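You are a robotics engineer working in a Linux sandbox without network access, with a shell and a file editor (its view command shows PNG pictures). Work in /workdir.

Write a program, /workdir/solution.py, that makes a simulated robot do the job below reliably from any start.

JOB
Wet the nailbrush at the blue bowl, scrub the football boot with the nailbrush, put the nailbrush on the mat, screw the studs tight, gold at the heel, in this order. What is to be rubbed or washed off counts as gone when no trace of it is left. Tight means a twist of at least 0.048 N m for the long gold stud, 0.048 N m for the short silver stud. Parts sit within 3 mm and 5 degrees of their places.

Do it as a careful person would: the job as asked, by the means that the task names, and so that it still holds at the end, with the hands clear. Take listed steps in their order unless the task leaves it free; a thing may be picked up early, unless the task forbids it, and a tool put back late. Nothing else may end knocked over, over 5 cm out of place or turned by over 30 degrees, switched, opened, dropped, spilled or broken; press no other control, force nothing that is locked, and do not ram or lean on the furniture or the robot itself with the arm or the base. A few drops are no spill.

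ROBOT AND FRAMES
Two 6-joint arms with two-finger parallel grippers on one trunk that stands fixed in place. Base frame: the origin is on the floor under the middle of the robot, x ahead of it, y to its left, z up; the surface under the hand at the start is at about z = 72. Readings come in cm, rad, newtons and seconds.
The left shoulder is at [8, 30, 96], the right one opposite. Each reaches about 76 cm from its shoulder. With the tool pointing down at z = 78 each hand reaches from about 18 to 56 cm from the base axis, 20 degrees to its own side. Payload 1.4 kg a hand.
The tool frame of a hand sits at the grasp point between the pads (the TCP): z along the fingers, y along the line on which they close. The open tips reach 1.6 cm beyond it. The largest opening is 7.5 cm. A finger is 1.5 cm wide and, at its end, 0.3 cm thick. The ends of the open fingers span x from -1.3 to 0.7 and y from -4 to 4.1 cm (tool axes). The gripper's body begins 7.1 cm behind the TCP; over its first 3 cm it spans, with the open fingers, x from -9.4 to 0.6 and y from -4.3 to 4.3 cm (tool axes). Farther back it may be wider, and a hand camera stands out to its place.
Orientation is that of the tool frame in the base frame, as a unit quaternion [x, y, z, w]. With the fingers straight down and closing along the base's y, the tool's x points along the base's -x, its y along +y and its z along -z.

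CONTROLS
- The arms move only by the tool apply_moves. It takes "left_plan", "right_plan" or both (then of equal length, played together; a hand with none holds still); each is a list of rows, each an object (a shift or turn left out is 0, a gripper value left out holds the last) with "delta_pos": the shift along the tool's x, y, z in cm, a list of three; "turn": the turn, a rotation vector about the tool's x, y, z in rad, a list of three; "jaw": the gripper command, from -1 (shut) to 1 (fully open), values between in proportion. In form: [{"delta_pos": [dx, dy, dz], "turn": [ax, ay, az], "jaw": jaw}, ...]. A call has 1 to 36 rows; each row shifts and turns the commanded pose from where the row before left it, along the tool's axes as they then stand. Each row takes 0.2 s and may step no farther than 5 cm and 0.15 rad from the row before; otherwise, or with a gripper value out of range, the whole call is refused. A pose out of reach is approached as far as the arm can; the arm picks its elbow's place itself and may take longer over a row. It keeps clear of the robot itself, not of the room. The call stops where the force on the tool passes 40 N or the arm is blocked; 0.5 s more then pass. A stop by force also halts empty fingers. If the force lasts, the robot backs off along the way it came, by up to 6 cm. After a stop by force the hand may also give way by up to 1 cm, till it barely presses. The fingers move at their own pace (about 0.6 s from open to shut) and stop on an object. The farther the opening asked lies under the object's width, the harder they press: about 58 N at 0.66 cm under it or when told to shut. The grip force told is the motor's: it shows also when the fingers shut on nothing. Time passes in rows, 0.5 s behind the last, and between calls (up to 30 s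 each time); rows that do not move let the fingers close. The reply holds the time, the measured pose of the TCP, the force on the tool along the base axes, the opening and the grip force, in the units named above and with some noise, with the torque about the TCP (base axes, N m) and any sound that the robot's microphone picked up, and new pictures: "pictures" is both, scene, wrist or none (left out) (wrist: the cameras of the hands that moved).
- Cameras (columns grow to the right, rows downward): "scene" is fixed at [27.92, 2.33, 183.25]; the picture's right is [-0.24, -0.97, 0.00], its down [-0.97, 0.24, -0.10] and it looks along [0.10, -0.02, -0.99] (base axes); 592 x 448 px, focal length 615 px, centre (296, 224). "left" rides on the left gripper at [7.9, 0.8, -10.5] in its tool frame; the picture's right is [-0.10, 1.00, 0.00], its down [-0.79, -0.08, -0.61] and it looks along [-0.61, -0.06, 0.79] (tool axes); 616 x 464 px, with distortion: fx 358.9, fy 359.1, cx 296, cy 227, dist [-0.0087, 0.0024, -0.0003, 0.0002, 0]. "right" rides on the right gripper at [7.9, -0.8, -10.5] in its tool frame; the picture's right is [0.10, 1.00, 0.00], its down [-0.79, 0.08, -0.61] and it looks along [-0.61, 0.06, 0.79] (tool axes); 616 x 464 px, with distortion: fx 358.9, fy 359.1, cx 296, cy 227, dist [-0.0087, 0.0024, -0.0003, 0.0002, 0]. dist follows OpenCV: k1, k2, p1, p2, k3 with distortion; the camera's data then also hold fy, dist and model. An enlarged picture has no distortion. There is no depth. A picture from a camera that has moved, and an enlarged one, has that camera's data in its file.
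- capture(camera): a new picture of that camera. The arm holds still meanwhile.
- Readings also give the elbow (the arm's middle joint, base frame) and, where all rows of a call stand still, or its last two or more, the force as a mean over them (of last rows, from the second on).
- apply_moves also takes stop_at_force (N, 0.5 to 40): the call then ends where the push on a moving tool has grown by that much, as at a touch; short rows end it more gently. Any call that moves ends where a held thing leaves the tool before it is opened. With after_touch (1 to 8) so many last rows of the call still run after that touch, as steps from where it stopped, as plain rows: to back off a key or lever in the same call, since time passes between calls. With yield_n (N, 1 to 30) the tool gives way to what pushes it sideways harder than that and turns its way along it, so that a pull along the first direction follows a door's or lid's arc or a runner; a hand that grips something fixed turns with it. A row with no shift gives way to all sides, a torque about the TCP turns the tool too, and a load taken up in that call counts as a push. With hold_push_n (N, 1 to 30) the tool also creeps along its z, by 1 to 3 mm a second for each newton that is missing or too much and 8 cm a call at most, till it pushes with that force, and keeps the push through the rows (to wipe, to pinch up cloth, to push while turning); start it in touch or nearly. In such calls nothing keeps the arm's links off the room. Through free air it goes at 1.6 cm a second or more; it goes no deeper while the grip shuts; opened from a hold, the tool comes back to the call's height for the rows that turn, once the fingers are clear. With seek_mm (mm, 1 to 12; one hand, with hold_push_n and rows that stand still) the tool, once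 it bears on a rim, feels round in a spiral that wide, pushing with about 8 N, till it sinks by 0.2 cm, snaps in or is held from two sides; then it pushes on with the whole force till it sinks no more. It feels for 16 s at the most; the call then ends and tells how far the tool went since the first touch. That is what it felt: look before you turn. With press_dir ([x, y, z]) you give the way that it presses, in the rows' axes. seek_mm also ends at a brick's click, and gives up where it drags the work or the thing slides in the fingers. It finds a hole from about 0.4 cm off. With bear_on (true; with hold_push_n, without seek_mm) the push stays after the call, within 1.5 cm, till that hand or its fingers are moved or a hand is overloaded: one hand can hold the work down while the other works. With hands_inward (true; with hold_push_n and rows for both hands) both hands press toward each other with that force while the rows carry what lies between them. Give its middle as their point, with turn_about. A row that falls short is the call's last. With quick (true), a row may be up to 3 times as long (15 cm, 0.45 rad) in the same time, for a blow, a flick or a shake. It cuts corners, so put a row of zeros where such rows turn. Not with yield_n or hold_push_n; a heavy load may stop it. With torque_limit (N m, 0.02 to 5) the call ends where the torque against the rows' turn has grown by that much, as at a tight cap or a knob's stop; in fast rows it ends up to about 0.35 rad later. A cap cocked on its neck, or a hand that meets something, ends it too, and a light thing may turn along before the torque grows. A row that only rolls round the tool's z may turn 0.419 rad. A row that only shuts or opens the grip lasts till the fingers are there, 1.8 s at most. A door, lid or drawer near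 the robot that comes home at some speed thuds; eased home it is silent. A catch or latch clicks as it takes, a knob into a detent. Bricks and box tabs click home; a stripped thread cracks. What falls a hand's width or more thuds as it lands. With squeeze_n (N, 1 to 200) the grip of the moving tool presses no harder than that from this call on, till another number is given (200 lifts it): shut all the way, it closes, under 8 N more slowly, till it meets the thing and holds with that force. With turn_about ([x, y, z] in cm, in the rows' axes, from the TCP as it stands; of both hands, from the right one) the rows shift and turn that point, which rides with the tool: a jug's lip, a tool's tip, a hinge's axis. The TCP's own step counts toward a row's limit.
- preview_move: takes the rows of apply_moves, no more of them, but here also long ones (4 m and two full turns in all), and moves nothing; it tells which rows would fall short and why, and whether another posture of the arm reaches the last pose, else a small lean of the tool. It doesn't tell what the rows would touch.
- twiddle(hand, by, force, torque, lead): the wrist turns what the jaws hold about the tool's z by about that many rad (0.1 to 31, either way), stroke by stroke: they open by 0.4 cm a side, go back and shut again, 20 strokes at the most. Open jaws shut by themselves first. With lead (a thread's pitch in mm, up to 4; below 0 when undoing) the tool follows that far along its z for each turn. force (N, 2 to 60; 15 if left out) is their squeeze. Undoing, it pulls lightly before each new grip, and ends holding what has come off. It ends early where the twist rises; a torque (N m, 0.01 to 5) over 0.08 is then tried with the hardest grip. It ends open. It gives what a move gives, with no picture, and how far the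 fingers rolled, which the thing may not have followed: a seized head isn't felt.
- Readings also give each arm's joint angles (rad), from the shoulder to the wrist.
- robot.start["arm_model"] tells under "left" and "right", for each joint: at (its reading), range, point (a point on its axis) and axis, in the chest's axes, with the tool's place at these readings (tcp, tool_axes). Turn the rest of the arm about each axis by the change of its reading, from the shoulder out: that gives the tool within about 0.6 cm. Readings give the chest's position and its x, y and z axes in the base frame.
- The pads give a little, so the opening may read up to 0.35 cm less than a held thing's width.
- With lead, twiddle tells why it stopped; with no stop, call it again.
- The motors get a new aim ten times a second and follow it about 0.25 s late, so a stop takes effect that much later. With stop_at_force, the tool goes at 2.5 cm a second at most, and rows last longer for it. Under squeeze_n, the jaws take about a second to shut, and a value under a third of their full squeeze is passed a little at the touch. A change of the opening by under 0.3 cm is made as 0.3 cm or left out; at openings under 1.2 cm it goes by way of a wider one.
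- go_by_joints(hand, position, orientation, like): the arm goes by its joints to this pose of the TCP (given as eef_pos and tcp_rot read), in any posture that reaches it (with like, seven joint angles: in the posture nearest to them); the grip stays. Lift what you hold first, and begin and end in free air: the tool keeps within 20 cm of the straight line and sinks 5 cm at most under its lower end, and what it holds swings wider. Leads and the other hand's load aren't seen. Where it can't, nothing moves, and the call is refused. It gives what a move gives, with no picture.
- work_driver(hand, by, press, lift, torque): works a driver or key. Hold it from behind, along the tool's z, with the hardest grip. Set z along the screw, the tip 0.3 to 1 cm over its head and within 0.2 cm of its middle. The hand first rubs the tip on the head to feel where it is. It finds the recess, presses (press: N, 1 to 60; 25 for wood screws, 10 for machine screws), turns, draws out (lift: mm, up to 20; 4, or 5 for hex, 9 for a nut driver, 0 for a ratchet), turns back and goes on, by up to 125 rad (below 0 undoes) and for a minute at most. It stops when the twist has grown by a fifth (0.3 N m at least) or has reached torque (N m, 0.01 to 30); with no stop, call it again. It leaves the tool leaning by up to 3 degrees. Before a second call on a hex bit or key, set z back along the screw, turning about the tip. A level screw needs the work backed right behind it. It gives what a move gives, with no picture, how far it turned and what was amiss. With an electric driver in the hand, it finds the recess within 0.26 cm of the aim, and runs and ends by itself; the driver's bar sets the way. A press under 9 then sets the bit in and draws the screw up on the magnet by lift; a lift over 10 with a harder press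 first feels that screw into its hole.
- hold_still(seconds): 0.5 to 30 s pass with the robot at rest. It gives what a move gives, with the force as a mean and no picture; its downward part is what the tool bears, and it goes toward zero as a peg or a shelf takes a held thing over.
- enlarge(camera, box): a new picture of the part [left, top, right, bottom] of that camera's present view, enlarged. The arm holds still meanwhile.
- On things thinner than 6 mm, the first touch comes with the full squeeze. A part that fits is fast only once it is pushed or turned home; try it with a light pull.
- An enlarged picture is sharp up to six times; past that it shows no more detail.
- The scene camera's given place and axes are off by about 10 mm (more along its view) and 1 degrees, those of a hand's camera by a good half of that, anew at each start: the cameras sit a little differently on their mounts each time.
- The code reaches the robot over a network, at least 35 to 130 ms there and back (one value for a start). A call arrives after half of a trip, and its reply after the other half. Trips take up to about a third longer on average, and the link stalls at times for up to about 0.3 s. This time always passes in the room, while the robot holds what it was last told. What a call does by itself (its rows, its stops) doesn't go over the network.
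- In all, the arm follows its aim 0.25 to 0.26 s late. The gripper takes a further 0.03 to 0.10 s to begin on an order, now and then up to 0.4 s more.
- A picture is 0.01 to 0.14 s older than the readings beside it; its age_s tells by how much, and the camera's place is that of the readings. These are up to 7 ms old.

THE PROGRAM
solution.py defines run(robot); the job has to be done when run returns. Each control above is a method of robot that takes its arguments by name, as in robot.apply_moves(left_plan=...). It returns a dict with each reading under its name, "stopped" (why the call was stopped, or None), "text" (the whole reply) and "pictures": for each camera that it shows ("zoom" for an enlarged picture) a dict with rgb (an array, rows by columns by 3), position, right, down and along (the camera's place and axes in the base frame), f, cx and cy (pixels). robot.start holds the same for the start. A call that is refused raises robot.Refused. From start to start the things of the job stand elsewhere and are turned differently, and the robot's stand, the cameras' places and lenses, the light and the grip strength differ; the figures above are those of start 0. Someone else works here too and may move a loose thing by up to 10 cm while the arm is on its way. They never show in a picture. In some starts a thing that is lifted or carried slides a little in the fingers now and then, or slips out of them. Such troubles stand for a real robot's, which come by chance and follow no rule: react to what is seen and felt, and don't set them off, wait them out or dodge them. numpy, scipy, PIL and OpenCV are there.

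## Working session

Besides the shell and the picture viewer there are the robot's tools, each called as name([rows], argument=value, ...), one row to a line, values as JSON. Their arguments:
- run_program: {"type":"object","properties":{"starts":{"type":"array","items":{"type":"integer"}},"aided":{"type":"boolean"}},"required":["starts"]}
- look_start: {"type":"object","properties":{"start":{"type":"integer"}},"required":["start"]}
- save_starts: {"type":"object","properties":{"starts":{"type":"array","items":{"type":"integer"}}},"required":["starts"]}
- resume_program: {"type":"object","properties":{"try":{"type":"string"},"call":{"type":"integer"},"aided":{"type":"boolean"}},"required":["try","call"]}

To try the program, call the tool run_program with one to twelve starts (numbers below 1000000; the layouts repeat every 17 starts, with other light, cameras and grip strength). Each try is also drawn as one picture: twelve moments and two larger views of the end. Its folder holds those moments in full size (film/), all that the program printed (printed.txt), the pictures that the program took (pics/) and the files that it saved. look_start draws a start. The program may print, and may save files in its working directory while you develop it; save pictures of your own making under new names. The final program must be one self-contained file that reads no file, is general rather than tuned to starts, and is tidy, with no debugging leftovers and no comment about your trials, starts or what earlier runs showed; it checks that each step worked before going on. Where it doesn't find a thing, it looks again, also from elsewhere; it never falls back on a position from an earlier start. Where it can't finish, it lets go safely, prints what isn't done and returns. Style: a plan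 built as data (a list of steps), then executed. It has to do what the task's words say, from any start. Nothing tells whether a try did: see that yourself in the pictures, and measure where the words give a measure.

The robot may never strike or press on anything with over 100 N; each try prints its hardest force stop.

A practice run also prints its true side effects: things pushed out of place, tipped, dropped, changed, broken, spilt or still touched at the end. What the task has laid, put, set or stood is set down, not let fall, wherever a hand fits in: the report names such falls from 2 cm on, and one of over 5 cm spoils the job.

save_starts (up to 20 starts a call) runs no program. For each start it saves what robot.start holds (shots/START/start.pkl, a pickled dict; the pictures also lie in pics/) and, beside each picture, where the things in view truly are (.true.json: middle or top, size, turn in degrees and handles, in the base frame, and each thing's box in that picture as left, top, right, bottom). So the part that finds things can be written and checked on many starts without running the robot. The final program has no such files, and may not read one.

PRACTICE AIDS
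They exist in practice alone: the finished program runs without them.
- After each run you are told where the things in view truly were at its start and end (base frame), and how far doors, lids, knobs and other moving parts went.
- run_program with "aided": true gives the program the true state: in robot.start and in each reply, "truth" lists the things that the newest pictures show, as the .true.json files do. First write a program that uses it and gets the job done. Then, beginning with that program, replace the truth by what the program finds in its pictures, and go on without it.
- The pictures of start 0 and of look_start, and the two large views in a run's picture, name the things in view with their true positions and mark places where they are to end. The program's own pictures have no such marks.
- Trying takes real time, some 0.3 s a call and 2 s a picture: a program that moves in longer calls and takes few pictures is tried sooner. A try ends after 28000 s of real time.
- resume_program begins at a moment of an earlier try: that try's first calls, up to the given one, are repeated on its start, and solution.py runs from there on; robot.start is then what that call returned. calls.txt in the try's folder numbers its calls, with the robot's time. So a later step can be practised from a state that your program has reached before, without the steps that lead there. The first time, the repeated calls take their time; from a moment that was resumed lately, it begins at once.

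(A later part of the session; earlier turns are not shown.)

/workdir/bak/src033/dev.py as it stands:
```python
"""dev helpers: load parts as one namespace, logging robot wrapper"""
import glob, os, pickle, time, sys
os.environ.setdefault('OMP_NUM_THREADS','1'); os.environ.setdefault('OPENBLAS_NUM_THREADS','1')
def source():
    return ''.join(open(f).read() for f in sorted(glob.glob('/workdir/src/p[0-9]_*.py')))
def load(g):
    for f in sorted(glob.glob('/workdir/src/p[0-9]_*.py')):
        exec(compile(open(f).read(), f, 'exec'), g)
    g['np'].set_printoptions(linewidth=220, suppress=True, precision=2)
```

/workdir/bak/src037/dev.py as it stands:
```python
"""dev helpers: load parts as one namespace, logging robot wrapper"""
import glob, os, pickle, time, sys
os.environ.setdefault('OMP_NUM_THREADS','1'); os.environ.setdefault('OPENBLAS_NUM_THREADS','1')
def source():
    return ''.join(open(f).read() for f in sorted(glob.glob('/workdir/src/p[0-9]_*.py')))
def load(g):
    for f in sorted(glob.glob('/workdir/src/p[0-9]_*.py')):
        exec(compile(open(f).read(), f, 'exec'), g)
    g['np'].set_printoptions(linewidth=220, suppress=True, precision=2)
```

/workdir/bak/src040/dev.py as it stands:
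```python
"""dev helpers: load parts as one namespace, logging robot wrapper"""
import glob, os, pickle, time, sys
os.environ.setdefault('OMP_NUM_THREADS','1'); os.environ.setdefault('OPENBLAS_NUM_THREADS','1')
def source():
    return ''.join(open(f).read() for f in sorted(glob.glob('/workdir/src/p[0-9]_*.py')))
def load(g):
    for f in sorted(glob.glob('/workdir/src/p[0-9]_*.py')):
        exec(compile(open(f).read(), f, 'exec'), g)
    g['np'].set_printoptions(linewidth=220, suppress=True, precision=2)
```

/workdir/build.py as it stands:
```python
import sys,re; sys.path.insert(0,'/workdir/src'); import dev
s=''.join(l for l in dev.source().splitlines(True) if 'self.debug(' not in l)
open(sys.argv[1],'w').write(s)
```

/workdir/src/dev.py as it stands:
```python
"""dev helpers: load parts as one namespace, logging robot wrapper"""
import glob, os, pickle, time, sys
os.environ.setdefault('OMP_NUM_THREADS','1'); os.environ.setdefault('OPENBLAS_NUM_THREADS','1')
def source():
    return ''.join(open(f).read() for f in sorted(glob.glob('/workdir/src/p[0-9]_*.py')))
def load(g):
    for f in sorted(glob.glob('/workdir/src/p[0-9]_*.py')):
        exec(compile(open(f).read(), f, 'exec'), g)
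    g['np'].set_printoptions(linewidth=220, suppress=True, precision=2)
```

View /workdir/runs/040_start177/film.png

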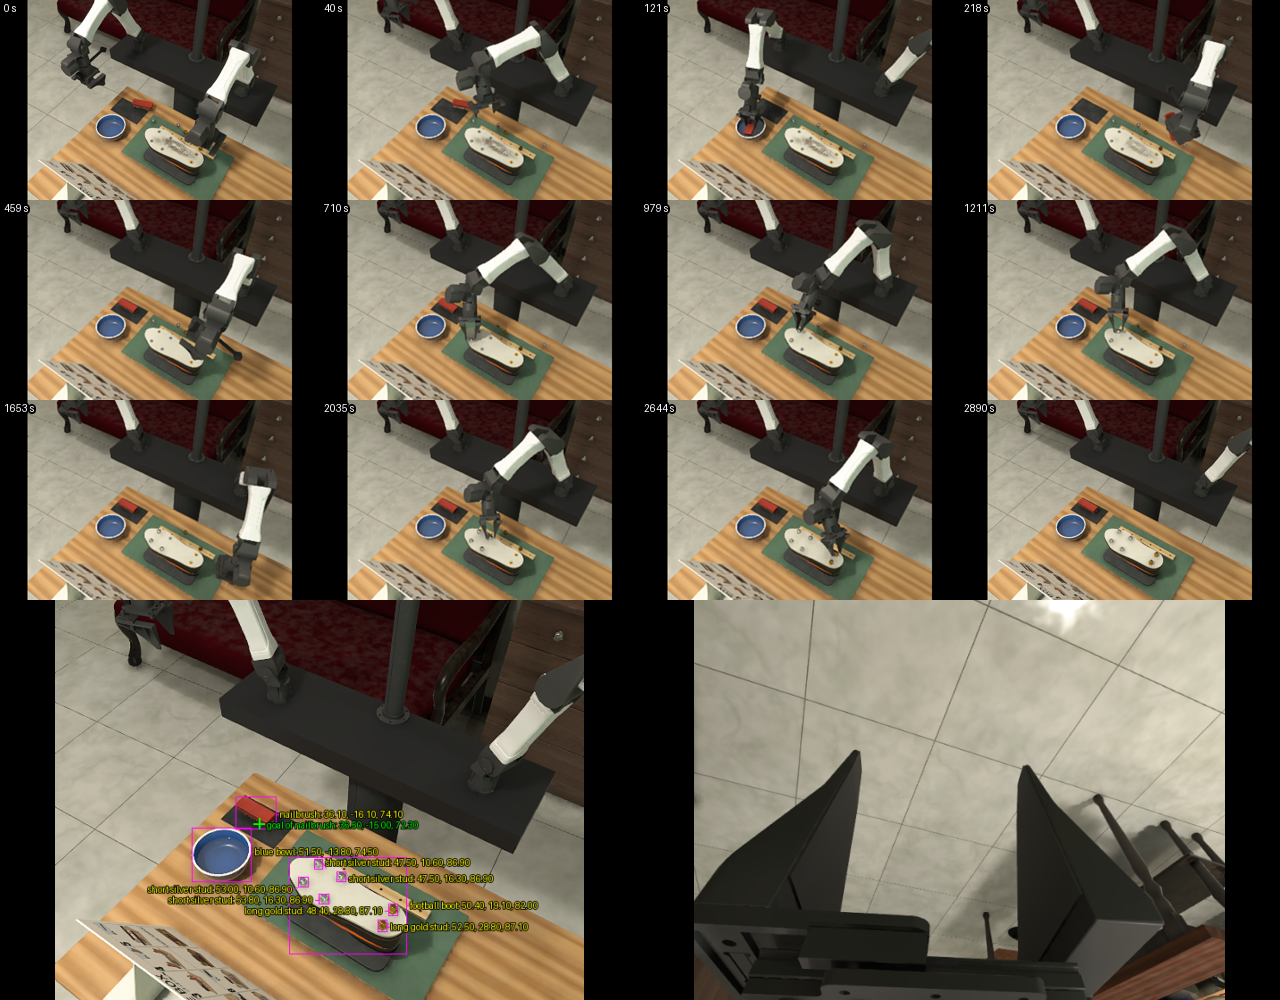

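```bash
cd /workdir; cat full.py; cp full.py solution.py
```

```text
import sys; sys.path.insert(0,'/workdir/src')
import dev,pickle,time; dev.load(globals()); exec(open('/workdir/src/exp.py').read())
@guard
def run(robot):
    J=Worker(robot); spy_all(robot,J); J.carry_out(make_plan(J))
```

run_program(starts=[182,177,184], aided=true)

```text
start 182: the program ran to its end; ended at 2805 s after 1425 calls; force stops 0; side effects: none; picture: runs/041_start182/film.png
truly, at the start (base frame, cm): nailbrush middle [40.7, -17.7, 74.1], turned -82.0 degrees; blue bowl middle [55.0, -13.6, 74.5], turned -66.0 degrees; football boot middle [55.0, 19.0, 82.0], turned -90.0 degrees; mat top [41.5, -15.0, 72.3], turned -90.0 degrees; long gold stud middle [45.0, 34.3, 74.1], turned -12.0 degrees; long gold stud middle [45.7, 17.1, 74.1], turned 75.0 degrees; short silver stud middle [44.5, 40.1, 73.9], turned -133.0 degrees; short silver stud middle [37.4, 24.9, 73.9], turned -94.0 degrees; short silver stud middle [33.7, 15.8, 73.0], turned -149.0 degrees; short silver stud middle [37.3, 5.5, 73.9], turned 50.0 degrees; small green work board middle [50.0, 19.0, 72.9], turned -90.0 degrees; iron shoe last middle [55.0, 19.0, 79.0], turned -90.0 degrees
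truly, at the end (base frame, cm): nailbrush middle [41.1, -14.9, 74.1], turned 101.0 degrees; blue bowl middle [55.0, -13.6, 74.5], turned -67.0 degrees; football boot middle [55.1, 19.1, 82.0], turned -90.0 degrees; mat top [41.5, -15.0, 72.3], turned -90.0 degrees; long gold stud middle [53.0, 28.8, 87.1], turned 89.0 degrees; long gold stud middle [57.1, 28.8, 87.1], turned -151.0 degrees; short silver stud middle [52.2, 10.6, 86.9], turned 8.0 degrees; short silver stud middle [57.7, 10.6, 86.9], turned 71.0 degrees; short silver stud middle [52.2, 16.3, 86.9], turned 103.0 degrees; short silver stud middle [58.5, 16.3, 86.9], turned 74.0 degrees
The job is done.

start 177: the program ran to its end; ended at 2770 s after 1382 calls; force stops 1, the hardest at 40 N; side effects: none; picture: runs/041_start177/film.png
truly, at the start (base frame, cm): nailbrush middle [31.2, -10.4, 74.1], turned -70.0 degrees; blue bowl middle [51.6, -13.8, 74.5], turned 90.0 degrees; football boot middle [50.0, 19.0, 82.0], turned -90.0 degrees; mat top [36.5, -15.0, 72.3], turned -90.0 degrees; long gold stud middle [37.5, 26.5, 74.5], turned -90.0 degrees; long gold stud middle [33.4, 16.3, 74.1], turned -130.0 degrees; short silver stud middle [28.8, 34.4, 73.0], turned 55.0 degrees; short silver stud middle [40.0, 18.0, 73.9], turned 82.0 degrees; short silver stud middle [30.9, 10.9, 73.0], turned -142.0 degrees; short silver stud middle [36.2, -0.3, 73.9], turned 11.0 degrees; iron shoe last middle [50.0, 19.0, 79.0], turned -90.0 degrees; small green work board middle [45.0, 19.0, 72.9], turned -90.0 degrees
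truly, at the end (base frame, cm): nailbrush middle [36.3, -14.1, 74.1], turned 69.0 degrees; blue bowl middle [51.5, -13.8, 74.5], turned 89.0 degrees; football boot middle [50.3, 19.1, 82.0], turned -90.0 degrees; mat top [36.5, -15.0, 72.3], turned -90.0 degrees; long gold stud middle [48.3, 28.8, 87.1], turned 29.0 degrees; long gold stud middle [52.4, 28.8, 87.1], turned -30.0 degrees; short silver stud middle [47.3, 16.3, 86.9], turned -78.0 degrees; short silver stud middle [47.3, 10.6, 86.9], turned -146.0 degrees; short silver stud middle [53.6, 16.3, 86.9], turned 134.0 degrees; short silver stud middle [52.8, 10.6, 86.9], turned -173.0 degrees
The job is done.

start 184: the program ran to its end; ended at 2513 s after 1296 calls; force stops 0; side effects: none; picture: runs/041_start184/film.png
truly, at the start (base frame, cm): nailbrush middle [40.6, -24.5, 74.1], turned 84.0 degrees; blue bowl middle [62.1, -21.0, 74.5], turned -162.0 degrees; football boot middle [55.0, 14.0, 82.0], turned -90.0 degrees; mat top [41.5, -20.0, 72.3], turned -90.0 degrees; long gold stud middle [40.8, 29.4, 74.0], turned -104.0 degrees; long gold stud middle [33.5, 11.3, 72.8], turned 46.0 degrees; short silver stud middle [39.0, 32.7, 73.9], turned -49.0 degrees; short silver stud middle [35.8, 21.2, 73.0], turned -46.0 degrees; short silver stud middle [37.8, 9.3, 73.9], turned -30.0 degrees; short silver stud middle [39.1, 1.5, 73.9], turned -9.0 degrees; iron shoe last middle [55.0, 14.0, 79.0], turned -90.0 degrees; small green work board middle [50.0, 14.0, 72.9], turned -90.0 degrees
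truly, at the end (base frame, cm): nailbrush middle [41.3, -19.8, 74.1], turned -80.0 degrees; blue bowl middle [62.0, -21.0, 74.5], turned -162.0 degrees; football boot middle [54.9, 14.1, 82.0], turned -90.0 degrees; mat top [41.5, -20.0, 72.3], turned -90.0 degrees; long gold stud middle [57.0, 23.8, 87.1], turned -37.0 degrees; long gold stud middle [52.9, 23.8, 87.1], turned 112.0 degrees; short silver stud middle [52.0, 11.3, 86.9], turned 129.0 degrees; short silver stud middle [58.3, 11.3, 86.9], turned 73.0 degrees; short silver stud middle [57.5, 5.6, 86.9], turned 125.0 degrees; short silver stud middle [52.0, 5.6, 86.9], turned 123.0 degrees
The job is done.
```

```bash
cd /workdir; python3 build.py solution.py; cat runs/041_start177/printed.txt; grep -n -i "force\|stopped" runs/041_start177/log.txt | grep -v "torque" | head; grep -n "lay\|Lay" runs/041_start182/log.txt | head -20; cat src/exp.py | head -80
```

```text
The job is done.
326:    ! 765 apply_moves stopped in row 5 (left hand): the force on the tool passed its limit at 40 N (the readings are from after the stop); the commanded pose is now the measured one stopped in row 5 (left hand): the force on the tool passed its limit at 40 N (the readings are from after the stop); the commanded pose is now the measured one
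327:TROUBLE Stopped('stopped in row 5 (left hand): the force on the tool passed its limit at 40 N (the readings are from after the stop); the commanded pose is no ['screw_in:380', 'fetch:248', 'lay_stud:232', 'line:215', 'follow:206', 'send:187']
328:PRINT screw a silver stud tight in the near middle socket: stopped in row 5 (left hand): the force on the tool passed its limit at 40 N (the readings are from after the stop); the commanded pose is now the measured one
349:   lay [-16.   -18.   -12.46] t120
350:t1547 #784 lay_stud
365:   lay [-16.    18.   -12.64] t90
366:t1605 #831 lay_stud
375:   lay [-16.     6.   -12.63] t40
376:t1646 #860 lay_stud
import json
LOG=[]
def truth(robot,arm=None):
    r=robot.capture(camera=arm.side if arm else 'scene'); return r['truth']
def near(T,p,name='stud'):
    c=[t for t in T if name in t['name']]
    return min(c,key=lambda t:np.linalg.norm(np.array(t['centre'])-p)) if c else None
def quick_cal(sc,arm,count=7):
    boot=sc.boot
    p,R=arm.pose(); arm.line((p+[0,0,7],R),rest=0); arm.resync()
    q,eye=sc.lookouts(arm,boot.sockets,(22,27,33,40))
    steep=unit(eye-boot.p)[:,2]; k=steep>min(.5,steep.max()-.15); q,eye=q[k],eye[k]
    for g in spread_out(q,q[np.linalg.norm(q-np.median(q,0),axis=1).argmin()],count):
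        sc.travel(arm,arm.pose_at(g)); v=arm.look()
        arm.brightest=np.maximum(arm.brightest,v.rgb.max(2))
        ok=boot.sight(arm,v)
        if ok: rms=arm.calibrate()
        log('cal',len(q),g,ok,len(arm.sightings[-1][2]) if ok else 0,round(rms,2) if ok else '')
    arm.tips=finger_tips(arm); rms=arm.calibrate()
    e=arm.error;log('calibrated',arm.side,arm.tips is not None,round(rms,2),'off',e[:6]/DEG,'shift',e[6:9],'cam',e[9:12],e[12:15]/DEG,'lash',(BACKLASH+e[16:])/DEG)
def guard(f):
    def run(robot):
        import traceback
        try: f(robot)
        except Exception as e:
            log(traceback.format_exc()); print('EXC',repr(e)[:100])
    return run
def save_state(name,*arms):
    pickle.dump([{k:v for k,v in a.__dict__.items() if k not in('robot','reply','lens','chain')}|{'chain':a.chain.__dict__} for a in arms],open(name,'wb'))

def startno():
    return int(os.getcwd().split('start')[-1])
import os
def gpoint(lean):
    d=np.array([np.sin(lean),0,np.cos(lean)]); f=np.array([-np.cos(lean),0,np.sin(lean)])
    s=np.clip(.2*(1/np.tan(max(lean,.01))-np.tan(lean)),-.35,.7)
    return np.array([.5,0,1.58])-.25*d+s*f
def at(point,yaw,lean,G=None):
    R=attitude(yaw,lean); return point-R@(gpoint(lean) if G is None else G),R
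def say(tag,arm,G=np.zeros(3),ref=np.zeros(3)):
    p,R=arm.pose(); r=arm.reply
    print(tag,'t%.0f'%r['clock'],'at',p+R@G-ref,'yaw %.1f'%(heading(R[:,1])/DEG-90),'open %.2f'%arm.opening,'grip',r[arm.side+'_grip_force'],'F',arm.force,'M',r[arm.side+'_moment'],r['stopped'] or '', ' '.join(l for l in r['text'].split('\n') if 'sound' in l or 'hear' in l))
def tz(robot,arm,point,width,ref):
    import json
    arm.lens.p,arm.lens.R=arm.camera(arm.pose()); size=arm.lens.size
    half=size/2*np.clip(width*arm.lens.scale(point)/size[0],1/6,1.); mid=np.clip(arm.lens.pixels(point),half,size-half)
    r=robot.enlarge(camera=arm.side,box=[float(v) for v in np.r_[mid-half,mid+half]])
    t=near(r.get('truth',[]),point)
    if t: print('   truth',np.array(t['centre'])-ref,t['yaw'],t['tilt'])
    return arm.view(r['pictures']['zoom']),t
_log=open('log.txt','w')
def log(*a):
    _print(*a,file=_log,flush=True)
def say(tag,arm,G=np.zeros(3),ref=np.zeros(3)):
    p,R=arm.pose(); r=arm.reply
    log(tag,'t%.0f'%r['clock'],'at',p+R@G-ref,'yaw %.1f'%(heading(R[:,1])/DEG-90),'open %.2f'%arm.opening,'grip',r[arm.side+'_grip_force'],'F',arm.force,'M',r[arm.side+'_moment'],r['stopped'] or '', [l for l in r['text'].split('\n') if not l.startswith(('left','right','chest','clock','stopped'))] or '')
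TR={}
def tz(robot,arm,point,width):
    arm.lens.p,arm.lens.R=arm.camera(arm.pose()); size=arm.lens.size
    half=size/2*np.clip(width*arm.lens.scale(point)/size[0],1/6,1.); mid=np.clip(arm.lens.pixels(point),half,size-half)
    r=robot.enlarge(camera=arm.side,box=[float(v) for v in np.r_[mid-half,mid+half]])
    TR['t']=near(r.get('truth',[]),point)
    return arm.view(r['pictures']['zoom'])
def tt(ref=0):
    t=TR['t']; return 'truth %s %d/%d'%(np.array(t['centre'])-ref,t['yaw'],t['tilt']) if t else ''
NPIC=[0]
def keep(view,*bodies,sk=None):
    from PIL import Image
    im=(255*(view.rgb/255)**.7).astype(np.uint8).copy()
    for b in bodies:
        P,A,L=b.edges(view.p)
        if sk is not None: k=sk.visible(P); P,A=P[k],A[k]
        for a,c in zip(view.pixels(P-.025*A),view.pixels(P+.025*A)): cv2.line(im,tuple((a*16).astype(int)),tuple((c*16).astype(int)),(255,0,255),1,cv2.LINE_AA,4)
    NPIC[0]+=1; Image.fromarray(im).save('fit%03d.jpg'%NPIC[0],quality=85); return NPIC[0]
DATA=[]
def stash(tag,view,arm,**k):
    DATA.append(dict(tag=tag,view={a:b for a,b in view.__dict__.items() if a!='rgb'},png=cv2.imencode('.png',view.rgb)[1],pose=arm.pose(),opening=arm.opening,truth=TR.get('t'),q=arm.q,sense=arm.sense,
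        **{a:(b.__dict__ if isinstance(b,Body) else b) for a,b in k.items()}))
    with open('data.pkl','ab') as f: pickle.dump(DATA.pop(),f)
def spy(robot):
```

```bash
cd /workdir; sed -n 295,380p runs/041_start177/log.txt | cut -c1-240; sed -n 80,200p src/exp.py | cut -c1-220
```

```text
    turned t1414 at [52.39 16.89 87.02] yaw -76.0 open 1.60 grip 21.6 F [-6.  -2.2 -1. ] M [0.08, 0.07, 0.09]  
    shut [ 0.12  0.13 -0.08] t1423 at [52.48 16.99 87.04] yaw 44.3 open 1.63 grip 21.7 F [ 4.69 -3.23  1.42] M [-0.05, 0.02, -0.03]  
    turned t1430 at [52.42 16.86 87.03] yaw -75.7 open 1.60 grip 21.6 F [-6.2 -0.9  1. ] M [0.06, 0.13, 0.07]  
    shut [ 0.02  0.03 -0.06] t1438 at [52.38 16.88 87.05] yaw 44.5 open 1.60 grip 21.6 F [-0.5  -0.14  2.72] M [-0.18, 0.05, -0.04]  
    turned t1445 at [52.38 16.98 87.02] yaw -76.0 open 1.60 grip 21.6 F [-7.5 -0.3  0.4] M [0.11, 0.05, 0.05]  
    shut [ 0.14  0.16 -0.06] t1453 at [52.5  17.02 87.06] yaw 44.0 open 1.60 grip 24.4 F [-3.69  2.67  0.4 ] M [-0.09, -0.05, -0.02]  
    turned t1460 at [52.45 16.81 87.03] yaw -75.9 open 1.60 grip 25.0 F [-6.3 -1.6  0.8] M [0.11, 0.1, 0.05]  
   see 116 s 0.43 mid [52.37 16.85 86.99] t1 y-72 in [0.45 0.25 1.4 ] lean 50 | ver stud [53.5, 16.2, 87.0] y-10.0 t0
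    shut [ 0.33  0.09 -0.12] t1471 at [52.71 16.94 87.  ] yaw -11.8 open 1.60 grip 24.2 F [ 4.28 -1.31  0.04] M [0.03, 0.04, 0.02]  
    turned t1474 at [52.47 16.73 87.02] yaw -76.2 open 1.60 grip 24.9 F [-6.  -1.9  0.4] M [0.06, 0.1, 0.02]  
    shut [ 0.14  0.12 -0.05] t1483 at [52.52 16.98 87.06] yaw 44.1 open 1.60 grip 22.0 F [ 4.88 -2.08  0.26] M [-0.03, 0.06, -0.07]  
    turned t1490 at [52.44 16.81 87.02] yaw -76.3 open 1.60 grip 21.8 F [-6.1 -1.9  0.1] M [0.13, 0.07, 0.07]  
    shut [ 0.15  0.13 -0.  ] t1499 at [52.53 16.98 87.11] yaw 43.9 open 1.60 grip 22.0 F [ 5.53 -3.49  0.56] M [0.01, 0.04, -0.03]  
    ! 723 apply_moves stopped in row 5 (left hand): the torque grew by the amount asked; the commanded pose is now the measured one stopped in row 5 (left hand): the torque grew by the amount asked; the commanded pose is now the measured on
   see 117 s 0.34 mid [52.36 16.97 86.88] t0 y15 in [ 1.94 -0.18  2.9 ] lean 50 | ver stud [53.5, 16.2, 86.9] y134.0 t0
   see 118 s 0.39 mid [52.38 16.94 86.92] t0 y15 in [ 0.37 -0.14  1.66] lean 50 | ver stud [53.5, 16.2, 86.9] y134.0 t0
    shut [ 0.04 -0.03  0.04] t1514 at [52.42 16.91 87.16] yaw 15.4 open 1.60 grip 21.5 F [-1.1   0.53  3.18] M [-0.02, 0.11, -0.09]  
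    turned t1518 at [52.23 16.97 87.15] yaw -10.6 open 1.82 grip 25.4 F [ 2.37 -2.4   0.68] M [-0.08, 0.15, 0.36]  
DONE screw a silver stud tight in the far middle socket t 1520.7 cpu 87
FROZEN state11.pkl at call 738
   take? s [-21.71  15.52 -13.37] t179 7.63 3.1 in [-0.15 -0.    1.35] lean 151 yaw 55
t1521 #738 take_stud 3.1
   exa 119 s 0.33 mid [27.13 35.14 72.88] t174 y175 in [-1.87 -0.51  3.45] lean 145 | ver stud [28.8, 34.4, 73.0] y55.0 t180
   see 120 s 0.47 mid [27.14 35.21 72.7 ] t167 y175 in [-0.21 -0.06  1.52] lean 144 | ver stud [28.8, 34.4, 73.0] y55.0 t180
   see 121 s 0.46 mid [27.2 35.1 72.6] t166 y174 in [-0.25 -0.22  1.36] lean 145 | ver stud [28.8, 34.4, 73.0] y55.0 t180
   see 122 s 0.49 mid [27.19 35.06 72.59] t166 y174 in [-0.1  -0.01  1.37] lean 145 | ver stud [28.8, 34.4, 73.0] y55.0 t180
    taken t1546 at [26.99 34.86 72.75] yaw 56.4 open 1.60 grip 39.2 F [0.83 0.75 0.02] M [-0.02, 0.02, 0.0]  
   see 123 s 0.44 mid [27.49 35.3  75.53] t165 y174 in [-0.11 -0.03  1.38] lean 144 | ver stud [29.0, 34.5, 76.0] y55.0 t180
   lay [ -8.5   18.   -12.52] t90
t1548 #762 lay_stud
   see 124 s 0.43 mid [39.45 37.49 76.27] t100 y138 in [ 0.11 -0.02  1.18] lean 154 | ver stud [40.7, 36.6, 76.3] y40.0 t106
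    ! 765 apply_moves stopped in row 5 (left hand): the force on the tool passed its limit at 40 N (the readings are from after the stop); the commanded pose is now the measured one stopped in row 5 (left hand): the force on the tool passed
TROUBLE Stopped('stopped in row 5 (left hand): the force on the tool passed its limit at 40 N (the readings are from after the stop); the commanded pose is no ['screw_in:380', 'fetch:248', 'lay_stud:232', 'line:215', 'follow:206', 'send:187
PRINT screw a silver stud tight in the near middle socket: stopped in row 5 (left hand): the force on the tool passed its limit at 40 N (the readings are from after the stop); the commanded pose is now the measured one
   see 125 s 0.44 mid [40.23 37.92 76.29] t100 y140 in [ 0.23 -0.01  1.04] lean 160 | ver stud [41.7, 37.0, 76.4] y26.0 t100
   lay [ -8.5   18.   -12.46] t120
t1558 #768 lay_stud
   see 126 s 0.34 mid [40.16 37.69 76.53] t120 y118 in [ 0.24 -0.01  1.03] lean 161 | ver stud [41.5, 36.9, 76.6] y11.0 t119
   take? s [ -8.26  17.99 -12.46] t119 6.47 3.1 in [-0.15 -0.    1.35] lean 94 yaw 12
t1571 #775 take_stud 3.1
   exa 127 s 0.35 mid [40.29 38.29 74.06] t120 y123 in [-1.11  0.33  3.59] lean 97 | ver stud [41.9, 37.4, 73.8] y41.0 t120
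   take? s [ -8.29  18.58 -12.48] t120 7.70 3.1 in [ 0.22 -0.    1.32] lean 145 yaw -7
t1577 #780 take_stud 3.1
   exa 128 s 0.36 mid [40.47 38.18 73.76] t128 y128 in [0.63 0.05 4.  ] lean 152 | ver stud [41.9, 37.4, 73.8] y41.0 t120
   see 129 s 0.45 mid [40.54 38.07 73.64] t127 y126 in [0.23 0.05 1.48] lean 144 | ver stud [41.9, 37.4, 73.8] y41.0 t120
   see 130 s 0.46 mid [40.51 38.07 73.71] t132 y131 in [0.27 0.07 1.28] lean 150 | ver stud [41.9, 37.4, 73.8] y41.0 t120
   see 131 s 0.47 mid [40.51 38.02 73.73] t133 y131 in [ 0.26 -0.    1.27] lean 150 | ver stud [41.9, 37.4, 73.8] y41.0 t120
    taken t1603 at [40.54 37.99 73.67] yaw -10.1 open 1.82 grip 37.3 F [0.33 0.7  0.24] M [-0.01, 0.02, 0.01]  
   see 132 s 0.37 mid [40.51 38.03 76.54] t127 y128 in [0.21 0.02 1.23] lean 144 | ver stud [41.8, 37.4, 76.7] y38.0 t121
   lay [-16.   -18.   -12.64] t90
t1605 #805 lay_stud
   see 133 s 0.41 mid [32.58  1.77 75.91] t90 y44 in [ 0.28 -0.01  1.02] lean 137 | ver stud [33.8, 1.6, 75.8] y40.0 t92
   take? s [-15.91 -18.25 -12.64] t89 6.70 3.1 in [-0.15 -0.    1.35] lean 74 yaw -47
t1619 #812 take_stud 3.1
   exa 134 s 0.40 mid [33.16  1.5  74.14] t90 y42 in [-0.46 -0.01  3.51] lean 74 | ver stud [34.4, 1.1, 73.7] y43.0 t90
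   see 135 s 0.49 mid [33.18  1.56 74.18] t90 y42 in [-0.14  0.05  1.37] lean 74 | ver stud [34.4, 1.1, 73.7] y43.0 t90
   see 136 s 0.48 mid [33.16  1.54 74.18] t90 y42 in [-0.13 -0.03  1.37] lean 74 | ver stud [34.4, 1.1, 73.7] y43.0 t90
    taken t1637 at [32.96  1.81 74.31] yaw -48.0 open 1.82 grip 37.0 F [ 1.85 -2.22  0.01] M [0.05, 0.01, 0.01]  
   see 137 s 0.48 mid [33.26  1.42 77.02] t89 y41 in [-0.14 -0.01  1.37] lean 74 | ver stud [34.5, 1.1, 76.6] y42.0 t90
   lay [ -8.5   18.   -12.63] t40
t1638 #828 lay_stud
   see 138 s 0.48 mid [39.42 37.9  75.98] t41 y52 in [-0.16 -0.    1.4 ] lean 74 | ver stud [40.9, 37.0, 76.1] y155.0 t41
   take? s [ -8.47  18.05 -12.62] t40 0.98 3.1 in [ 0.22 -0.    1.32] lean 45 yaw 13
t1655 #835 take_stud 3.1
   exa 139 s 0.36 mid [39.99 37.68 73.64] t34 y47 in [ 0.67 -0.07  4.01] lean 39 | ver stud [41.5, 36.9, 73.8] y156.0 t35
   see 140 s 0.53 mid [40.01 37.77 73.76] t34 y48 in [0.07 0.03 1.27] lean 45 | ver stud [41.5, 36.9, 73.8] y156.0 t35
    taken t1672 at [39.85 37.63 73.67] yaw 12.3 open 1.82 grip 36.9 F [0.64 0.25 1.69] M [-0.02, 0.09, -0.02]  
   see 141 s 0.40 mid [40.13 37.61 76.67] t35 y48 in [ 0.06 -0.    1.28] lean 45 | ver stud [41.6, 36.9, 76.7] y157.0 t35
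t1674 #851 start_thread 3
   see 142 s 0.41 mid [45.61 16.68 91.06] t0 y73 in [ 0.05 -0.    1.28] lean 45 | ver stud [46.8, 16.0, 91.0] y-168.0 t0
   seat 143 0.41 [46.08 16.91 86.55] [ 0.1  -0.    0.15]
   see 144 s 0.40 mid [45.78 16.95 87.79] t0 y74 in [ 0.04 -0.01  1.29] lean 45 | ver stud [46.9, 16.3, 87.8] y-167.0 t0
   seat 145 0.38 [46.19 16.97 86.44] [0.22 0.06 0.04]
   see 146 s 0.42 mid [46.11 16.89 87.85] t1 y73 in [ 0.03 -0.01  1.31] lean 45 | ver stud [47.2, 16.2, 87.9] y-168.0 t0
   seat 147 0.40 [46.22 16.98 86.42] [0.25 0.07 0.02]
    first turn 43 -79 t1696 at [46.09 16.93 87.14] yaw -78.5 open 1.82 grip 37.5 F [-5.8 -1.4 -0.7] M [0.06, 0.16, 0.07]  
    pulled t1697 at [46.05 16.95 87.21] yaw -78.8 open 1.82 grip 38.0 F [-0.2 -1.9 -7.7] M [-0.08, -0.06, 0.01]  
    pulled t1699 at [46.04 16.93 87.21] yaw -78.8 open 1.82 grip 38.0 F [-1.  -2.2 -8.3] M [-0.13, -0.1, 0.02]  
   see 148 s 0.39 mid [46.06 16.79 87.35] t1 y-48 in [ 0.02 -0.01  1.32] lean 44 | ver stud [47.2, 16.2, 87.3] y71.0 t0
t1704 #873 run_down 3
   see 149 s 0.36 mid [46.05 16.89 87.27] t0 y-48 in [1.82 0.05 3.02] lean 49 | ver stud [47.2, 16.2, 87.3] y71.0 t0
   see 150 s 0.46 mid [46.11 16.87 87.32] t0 y-48 in [ 0.15 -0.05  1.48] lean 50 | ver stud [47.2, 16.2, 87.3] y71.0 t0
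    shut [-0.17 -0.   -0.14] t1716 at [45.94 16.86 87.17] yaw 11.8 open 1.60 grip 21.8 F [-1.83 -0.15  2.26] M [0.02, 0.05, 0.03]  
    turned t1720 at [46.05 17.04 87.16] yaw -78.1 open 1.60 grip 22.2 F [-4.  -0.9 -1.2] M [0.06, 0.14, 0.07]  
    shut [-0.06 -0.03 -0.11] t1728 at [46.05 16.83 87.19] yaw 41.8 open 1.60 grip 24.8 F [ 0.13 -0.39  2.51] M [-0.01, 0.05, -0.03]  
    turned t1733 at [46.06 16.89 87.14] yaw -78.5 open 1.60 grip 25.0 F [-5.  -2.2 -0.3] M [0.06, 0.1, 0.06]  
def spy(robot):
    """log every zoom's truth"""
    real=robot.enlarge
    def enlarge(**k):
        r=real(**k); TR['all']=r.get('truth',[]); return r
    robot.enlarge=enlarge
    g=globals(); w=g['watch']
    def watch(arm,guess,*a,**k):
        s,sk=w(arm,guess,*a,**k); TR['t']=near(TR['all'],s.middle); i=keep(sk.view,s,sk=sk); h=s.seen_from(arm.pose())
        if TR.get('stash'): stash('watch',sk.view,arm,stud=s,guess=guess)
        log('  see',i,s.kind[0],'%.2f'%s.score,'mid',s.middle,'tilt %.1f yaw %.1f'%(s.tilt/DEG,heading(s.R[:,0])/DEG),'in',h.middle,tt()); return s,sk
    g['watch']=watch
def say(tag,arm,G=np.zeros(3),ref=np.zeros(3)):
    p,R=arm.pose(); r=arm.reply
    log(tag,'t%.0f'%r['clock'],'at',p+R@G-ref,'yaw %.1f'%(heading(R[:,1])/DEG-90),'open %.2f'%arm.opening,'grip',r[arm.side+'_grip_force'],'F',arm.force,'M',r[arm.side+'_moment'],r['stopped'] or '', [l for l in r['text']
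STD=('clock','_eef_pos','_tcp_rot','_contact_force','_moment','_opening','_grip_force','_joint angles','_elbow','chest','_mean force','picture','joints allow','stops so far')
def tap(robot):
    """log odd reply lines, keep newest truth"""
    for name in ('apply_moves','go_by_joints','capture','enlarge','hold_still'):
        def w(real=getattr(robot,name),name=name,**k):
            r=real(**k); TR['clock']=r.get('clock',TR.get('clock')); TR['n']=TR.get('n',0)+1
            if r.get('truth'): TR['all']=r['truth']
            odd=[l for l in r['text'].split('\n') if l.strip() and not any(s in l.split(':')[0] for s in STD)]
            if name in('apply_moves','go_by_joints') and (odd or r['stopped']): log('    !',TR['n'],name,r['stopped'],' / '.join(odd)[:300])
            return r
        setattr(robot,name,w)
def trace(obj,*names):
    for name in names:
        def w(*a,real=getattr(obj,name),name=name,**k):
            log('t%.0f #%d'%(TR.get('clock') or 0,TR.get('n',0)),name,*[x.side if isinstance(x,Arm) else x for x in a if isinstance(x,(str,Arm,int,float))])
            return real(*a,**k)
        setattr(obj,name,w)
def tru(name,p=0):
    t=near(TR.get('all',[]),p,name); return 'truth %s y%s t%s'%(t.get('centre',t.get('top')),t.get('yaw'),t.get('tilt')) if t else 'truth -'
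def over(v,b):
    im=(255*(v.rgb/255)**.7).astype(np.uint8).copy(); m=red_parts(v).astype(np.uint8)
    cv2.drawContours(im,cv2.findContours(m,cv2.RETR_LIST,cv2.CHAIN_APPROX_NONE)[0],-1,(255,255,0),1)
    for H,c in((BACK_HULL,(0,255,255)),(BRISTLE_HULL,(0,0,255))):
        cv2.polylines(im,[cv2.convexHull((16*v.pixels(b.p+H@b.R.T).clip(-2000,2000)).astype(np.int32))],True,c,1,cv2.LINE_AA,4)
    NPIC[0]+=1; cv2.imwrite('fit%03d.jpg'%NPIC[0],im[...,::-1]); return NPIC[0]
def spy_large(J):
    g=globals(); f=g['fit_brush']
    def fit_brush(guess,sils,*a,**k):
        b=f(guess,sils,*a,**k); TR['fit']=TR.get('fit',[])[-1:]+[b]; TR['view']=sils[-1].view; return b
    g['fit_brush']=fit_brush
    def tell(tag,b,*more):
        log('   '+tag,over(TR['view'],b),'/'.join('%.2f'%x.score for x in TR['fit']),(b.p-1.85*b.axis+TR.get('off',0)).round(1),'y%.0f t%.1f'%(heading(b.R[:,0])/DEG,b.tilt/DEG),*more,tru('brush')); TR['fit']=[]
    def make_out_brush(*a,real=J.make_out_brush):
        r=real(*a); tell('found %s'%r,J.scene.brush); return r
    def see_brush(arm,real=J.see_brush):
        r=real(arm); tell('brush %s'%r,TR['fit'][-1]); return r
    def feel_brush(arm,real=J.feel_brush):
        r=real(arm); tell('held',arm.load(),'in',arm.held.middle.round(1),'lean %.0f'%(hand_lean(arm.held)/DEG),'o%.2f'%arm.opening); return r
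    def see_bowl(view,d,real=J.see_bowl):
        r=real(view,d); b=J.scene.bowl; log('   bowl',r,keep(view,b),'%.2f'%b.score,(b.p+TR.get('off',0)).round(1),tru('bowl')); return r
    for w in (make_out_brush,see_brush,feel_brush,see_bowl): setattr(J,w.__name__,w)
def freeze(J,name='state.pkl'):
    """pickle a station's state for resume_program"""
    import types
    def enc(o):
        if isinstance(o,(Arm,Chain,View,Boot,Body,Scene)): return ('@',type(o).__name__,{k:enc(v) for k,v in o.__dict__.items() if k not in('robot','reply') and not callable(v)})
        if isinstance(o,list): return [enc(x) for x in o]
        return o
    pickle.dump({k:enc(v) for k,v in J.__dict__.items() if k not in('robot','known','debug') and not callable(v)},open(name,'wb')); log('FROZEN',name,'at call',TR.get('n'))
def thaw(robot,name,C):
    def dec(o):
        if isinstance(o,tuple) and len(o)==3 and isinstance(o[0],str) and o[0]=='@':
            K=globals()[o[1]]; x=K.__new__(K); x.__dict__.update({k:dec(v) for k,v in o[2].items()})
            if K is Arm: x.robot=robot; x.reply=robot.start
            return x
        if isinstance(o,list): return [dec(x) for x in o]
        return o
    J=C.__new__(C); J.__dict__.update({k:dec(v) for k,v in pickle.load(open(name,'rb')).items()}); J.robot=robot; J.known={}; return J

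def attempt(J,name,*a,tries=4):
    for i in range(tries):
        try:
            for arm in (J.left,J.right):
                if arm.astray: arm.back_off()
            return getattr(J,name)(*a)
        except Trouble as e:
            import traceback; log('TROUBLE',name,e,[f.name for f in traceback.extract_tb(e.__traceback__) if f.name!='w'][1:])
    raise RuntimeError('gave up '+name)
def spy_travel(J):
    for arm in (J.left,J.right):
        def w(real=arm.resync,arm=arm):
            if not arm.astray and abs(arm.aim-arm.q).max()>.05: log('   RESYNC',arm.side,'aim',arm.aim,'q',arm.q)
            real()
        arm.resync=w
def spy_studs(J):
    def desc(s):
        t=near(TR.get('all',[]),s.middle+TR.get('off',0)); h=s.seen_from(J.left.pose())
        return '%s %.2f mid %s t%.0f y%.0f in %s lean %.0f | %s'%(s.kind[0],s.score,s.middle,s.tilt/DEG,heading(s.R[:,0])/DEG,h.middle,hand_lean(h)/DEG,
            '%s %s y%s t%s'%(t['name'][-8:],t['centre'],t.get('yaw'),t.get('tilt')) if t else '-')
    def close_up(*a,real=J.close_up,**k):
        TR['sk']=real(*a,**k); return TR['sk']
    def watch(stud,*a,real=J.watch,**k):
        s,sk=real(stud,*a,**k); log('   see',keep(sk.view,s,sk=sk),desc(s)); return s,sk
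    def examine(*a,real=J.examine,**k):
        s=real(*a,**k); log('   exa',keep(TR['sk'].view,s,sk=TR['sk']),desc(s)); return s
    def seat_spy(sk,near_,*a,real=globals()['find_seat']):
        w=real(sk,near_,*a); S=J.scene.boot.sockets; log('   seat',keep(sk.view,w,sk=sk),'%.2f'%w.score,w.p,w.p-S[np.linalg.norm(S-w.p,axis=1).argmin()]); return w
    globals()['find_seat']=seat_spy
    def best_take(stud,socket,real=J.best_take):
        r=real(stud,socket)
        if not TR.get('quiet'):
            h=stud.seen_from(r[1]) if r[1] else None
            log('   take?',stud.kind[0],J.scene.boot.local(stud.middle),'t%.0f'%(stud.tilt/DEG),'%.2f'%r[0],r[2],h and 'in %s lean %.0f yaw %.0f'%(h.middle,hand_lean(h)/DEG,hand_heading(r[1][1])/DEG))
        return r
    def best_lay(socket,real=J.best_lay):
        TR['quiet']=1
        try: s=real(socket)
        finally: TR['quiet']=0
        log('   lay',J.scene.boot.local(s.middle),'t%.0f'%(s.tilt/DEG)); return s
    def swing(*a,real=J.swing,**k):
        r=real(*a,**k); TR['swing']=np.array(r)/DEG; return r
    for f in (close_up,watch,examine,best_take,best_lay,swing): setattr(J,f.__name__,f)
    trace(J,'survey','take_stud','lay_stud','start_thread','run_down')
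    J.debug=lambda tag:say('    '+tag,J.left,GRIP); Spanner.debug=lambda self,tag:J.debug(tag)
def freeze(J,name='state.pkl'):
    import cloudpickle_ as cp
```

```bash
cd /workdir; cat src/p2_arm.py | sed -n 95,330p; sed -n '/^class Scene/,/def screens/p' src/p5_space.py
```

```text
            return (d[:, :2] / d[:, 2:]).ravel()

        whiten = []
        for (_, _, points, _, noise), p, R in zip(seen, *self.camera(self.pose_at(q, sense))):
            here = slopes(points, p, R)
            play = [slopes(points, p + d, R) - here for d in 0.035 * np.eye(3)]
            play += [slopes(points, p, from_vector(d) @ R) - here for d in 0.0015 * np.eye(3)]
            spread = np.array(play).T @ np.array(play) + noise ** 2 * np.eye(len(here))
            whiten.append(np.linalg.inv(np.linalg.cholesky(spread)))
        tips = TIP + np.outer([-1, 1], [0, FULL_OPENING / 2 + TIP_HALF, 0])

        def misfit(x):
            error = x * SPREAD
            cameras = zip(*self.camera(self.pose_at(q, sense, error), error))
            parts = [w @ (slopes(s[2], *c) - s[3].ravel()) for w, s, c in zip(whiten, seen, cameras)]
            if self.tips is not None:
                parts.append((slopes(tips, *self.camera(None, error)) - self.tips.ravel()) / 0.0005)
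            return np.concatenate(parts + [x])

        fit = least_squares(misfit, self.error / SPREAD, loss="soft_l1", f_scale=2.5, max_nfev=15)
        self.error = fit.x * SPREAD
        return float(np.sqrt(np.mean(fit.fun ** 2)))

    # -- pictures

    def view(self, picture):
        return View(picture, self.camera(self.pose()), hand_solids(self.pose(), self.opening))

    def solids(self, pad=0.0):
        """The hand and the links as convex solids."""
        joints = self.chain.forward(self.q + self.error[:6])[2] + self.error[6:9]
        solids = hand_solids(self.pose(), self.opening) + wrist_solids(self.pose())
        for a, b in zip(joints[1:4], joints[2:5]):
            R = Rotation.align_vectors([unit(b - a)], [UP])[0].as_matrix()
            solids.append(block((a, R), (-4, -4, -3), (4, 4, np.linalg.norm(b - a) + 3)))
        return [(normals, offsets + pad) for normals, offsets in solids]

    def in_view(self, points):
        """Which points of the tool frame the hand camera shows, with room to spare."""
        self.lens.p, self.lens.R = self.camera()
        rows, columns = np.mgrid[:self.lens.size[1]:8, :self.lens.size[0]:8]
        far = self.lens.p + 30 * self.lens.rays(np.stack([columns.ravel(), rows.ravel()], -1))
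        solids = hand_solids((np.zeros(3), np.eye(3)), self.opening) + ([self.held.solid()] if self.held else [])
        free = ndimage.binary_erosion(self.lens.shows(far, solids).reshape(rows.shape), iterations=2)
        at = np.clip(np.round(self.lens.pixels(points) / 8).astype(int), 0, np.array(free.shape[::-1]) - 1)
        return free[at[..., 1], at[..., 0]]

    def look(self):
        view = self.view(self.robot.capture(camera=self.side)["pictures"][self.side])
        if self.opening > FULL_OPENING - 0.1:
            self.brightest = np.maximum(self.brightest, view.rgb.max(2))
        if self.held:
            view.solids.append(self.load().solid())
        return view

    def load(self):
        return self.held.carried(self.pose())

    def zoom(self, point, width):
        """An enlarged picture about `width` cm wide around a point."""
        self.lens.p, self.lens.R = self.camera(self.pose())
        size = self.lens.size
        half = size / 2 * np.clip(width * self.lens.scale(point) / size[0], 1 / 6, 1.0)
        middle = np.clip(self.lens.pixels(point), half, size - half)
        box = [float(v) for v in np.r_[middle - half, middle + half]]
        return self.view(self.robot.enlarge(camera=self.side, box=box)["pictures"]["zoom"])

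    # -- motion

    def _drag(self, q, sense):
        """How far the aim has to lead each joint to keep it moving."""
        drag = np.where(sense < 0, self.friction[0], self.friction[1]) * sense
        drag[..., 1] *= np.maximum(self.chain.shoulder_load(q), 3.0)
        return drag

    def _rows(self, aims, jaws):
        rows, last = [], self.chain.forward(self.aim)[:2]
        for pose, jaw in zip(zip(*self.chain.forward(np.array(aims))[:2]), jaws):
            for p, R in between(last, pose, 4.9, 0.148):
                rows.append({"delta_pos": (last[1].T @ (p - last[0])).tolist(),
                             "turn": to_vector(last[1].T @ R).tolist(), "jaw": float(jaw)})
                last = p, R
        return rows

    def send(self, aims, jaws=None, **options):
        """Play motor aims, one to a row."""
        jaws = [self.jaw] * len(aims) if jaws is None else jaws
        rows = self._rows(aims, jaws)
        for first in range(0, len(rows), 36):
            reply = self._read(self.robot.apply_moves(**{self.side + "_plan": rows[first:first + 36]}, **options))
            if reply["stopped"]:
                self.aim, self.jaw, self.astray = self.q.copy(), jaws[-1], True
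                raise Stopped(reply["stopped"])
        self.aim, self.jaw = np.array(aims[-1]), jaws[-1]
        ahead = (self.aim - self.q) / (0.6 * self._drag(self.q, np.ones(6)))
        self.sense = np.where(abs(self.moved) > 0.001, np.clip(ahead, -1, 1), self.sense)

    def aims(self, path):
        """Motor aims that lead the joints through a row of postures."""
        if not (self.chain.margin(path) > -0.02).all():
            raise Trouble(f"the {self.side} arm cannot reach there")
        lash = BACKLASH + self.error[16:]
        sense, last, aims = self.sense, self.q - lash * self.sense, []
        for q in path:
            sense = np.clip(sense + (q - last) / 0.002, -1, 1)
            aims.append(q + lash * sense + self._drag(q, sense))
            last = q
        return list(np.clip(aims, self.chain.range[:, 0] + 0.003, self.chain.range[:, 1] - 0.003))

    def follow(self, poses, rest=1, jaws=None, **options):
        aims = self.aims(self.joints(*stack(poses)))
        self.send(aims + aims[-1:] * rest, jaws and list(jaws) + jaws[-1:] * rest, **options)

    def push(self, poses, forces, about):
        """Go through poses while the tool point `about` pushes with a force (N) at each."""
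        path = self.joints(*stack(poses))
        give = [GIVE * (force @ self.chain.jacobian(q, about)[:3]) / 100 for q, force in zip(path, forces)]
        self.send(list(np.clip(np.add(self.aims(path), give), *(self.chain.range + [0.003, -0.003]).T)))

    def line(self, pose, step=4.0, turn=0.13, about=(0, 0, 0), **options):
        self.follow(between(self.pose(), pose, step, turn, about), **options)

    def set_opening(self, width, rest=2, **options):
        self.jaw = float(np.clip(2 * width / FULL_OPENING - 1, -1, 1))
        self.send([self.aim] * rest, **options)

    def rise(self, height, step=1.2):
        """Go up, or where the arm cannot, as nearly up as it can."""
        p, R = self.pose()
        inward = unit((self.base - p) * [1, 1, 0])
        for way in (UP, UP + 0.5 * inward, UP - 0.5 * inward, UP - R[:, 2], UP + inward, UP - inward, 0.5 * UP):
            poses = between((p, R), (p + height * way, R), step)
            if (self.chain.margin(self.joints(*stack(poses))) > -0.02).all():
                return self.follow(poses)

    def resync(self):
        """Make the robot's aim and the one kept here the same again; in free air only."""
        self.aim = np.clip(self.q, self.chain.range[:, 0] + 0.01, self.chain.range[:, 1] - 0.01)
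        p, R = self.chain.forward(self.aim)[:2]
        like = np.zeros(7)
        like[self.chain.index] = self.aim
        self._read(self.robot.go_by_joints(hand=self.side, position=p.tolist(), like=like.tolist(),
                                           orientation=Rotation.from_matrix(R).as_quat().tolist()))
        self.astray = False

    def back_off(self):
        """Get free after a stop: a little up, then in step with the robot again."""
        self.rise(3)
        self.resync()

    def nudge(self, miss, about, weight):
        """A small correction by as few joints as will do, since each of them sticks and slips."""
        A, b = weight @ self.chain.jacobian(self.q, about), weight @ miss
        best = (b @ b * 0.8, np.zeros(6))
        doubt = STICKING + 0.5 * BACKLASH
        for used in itertools.product((False, True), repeat=6):
            used, step = np.array(used), np.zeros(6)
            if used.any():
                B = A[:, used]
                step[used] = np.linalg.solve(B.T @ B + 2 * np.eye(used.sum()), B.T @ b)
                cost = ((A @ step - b) ** 2).sum() + 0.3 * ((B * doubt[used]) ** 2).sum()
                best = min(best, (cost, step), key=lambda c: c[0])
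        step = best[1]
        if not step.any():
            return False
        sense = np.where(step != 0, np.sign(step), self.sense)
        lead = self._drag(self.q, sense)
        stuck = (sense * (self.aim - self.q) > 0.6 * abs(lead)) & (abs(self.moved) < 0.0007)
        lead = np.where(stuck, sense * np.maximum(abs(lead), abs(self.aim - self.q)), lead)
        step = step + (BACKLASH + self.error[16:]) * (sense - self.sense)
        self.send([self.q + np.where(step != 0, step + lead, 0.2 * lead)] * 2)
        return True

    def relax(self, rest=1, **options):
        """Take the lead off the joints, so that they do not creep on."""
        self.send([self.q + 0.2 * self._drag(self.q, self.sense)] * rest, **options)

    def settle(self, pose, about=(0, 0, 0), within=(0.1, 0.1, 0.1), axes=np.eye(3), tries=6):
        """Bring the tool point `about` to its place in a pose, within tolerances along the given axes."""
        weight = np.zeros((6, 6))
        weight[:3, :3], weight[3:, 3:] = (axes * (0.1 / np.array(within))).T, np.diag([2.5, 2.5, 2.0])
        for attempt in range(tries + 1):
            p, R = self.pose()
            miss = np.r_[pose[0] - p + (pose[1] - R) @ about, to_vector(pose[1] @ R.T)]
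            if abs(weight @ miss).max() < 0.1:
                return True
            if attempt == tries or not self.nudge(miss, about, weight):
                return False
class Scene:
    """What is known about the things on the table."""

    def __init__(self, arms):
        self.arms = arms
        self.boot = self.bowl = self.brush = self.mat = None
        self.studs, self.searched = [], False

    @property
    def table(self):
        return self.boot.p[2] + TABLE if self.boot else TABLE_HEIGHT

    def ground(self, points):
        """Height of what lies under points: the sole (if they are above it), the rack, the board or the table."""
        x, y, z = np.moveaxis(self.boot.local(points), -1, 0)
        return self.boot.p[2] + np.select([(sole_distance(x, y) < 0) & (z > -2), (abs(x + 12.5) < 1.25) & (abs(y) < 14),
                                           (abs(x + 5) < 13) & (abs(y) < 22)], [0, RACK, BOARD], TABLE)

    def solids(self, skip=None):
        """What may hide a stud from a camera."""
        pose = self.boot.p, self.boot.R
        rack = block(pose, (-13.75, -14, TABLE), (-11.25, 14, RACK - 0.1))
        board = block(pose, (-18, -22, TABLE), (8, 22, BOARD - 0.3))
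        boot = block(pose, (-4.8, -13.6, -9), (4.8, 13.6, -0.4))
        return [rack, board, boot] + [stud.solid() for stud in self.studs if stud is not skip]

    def screens(self):
```

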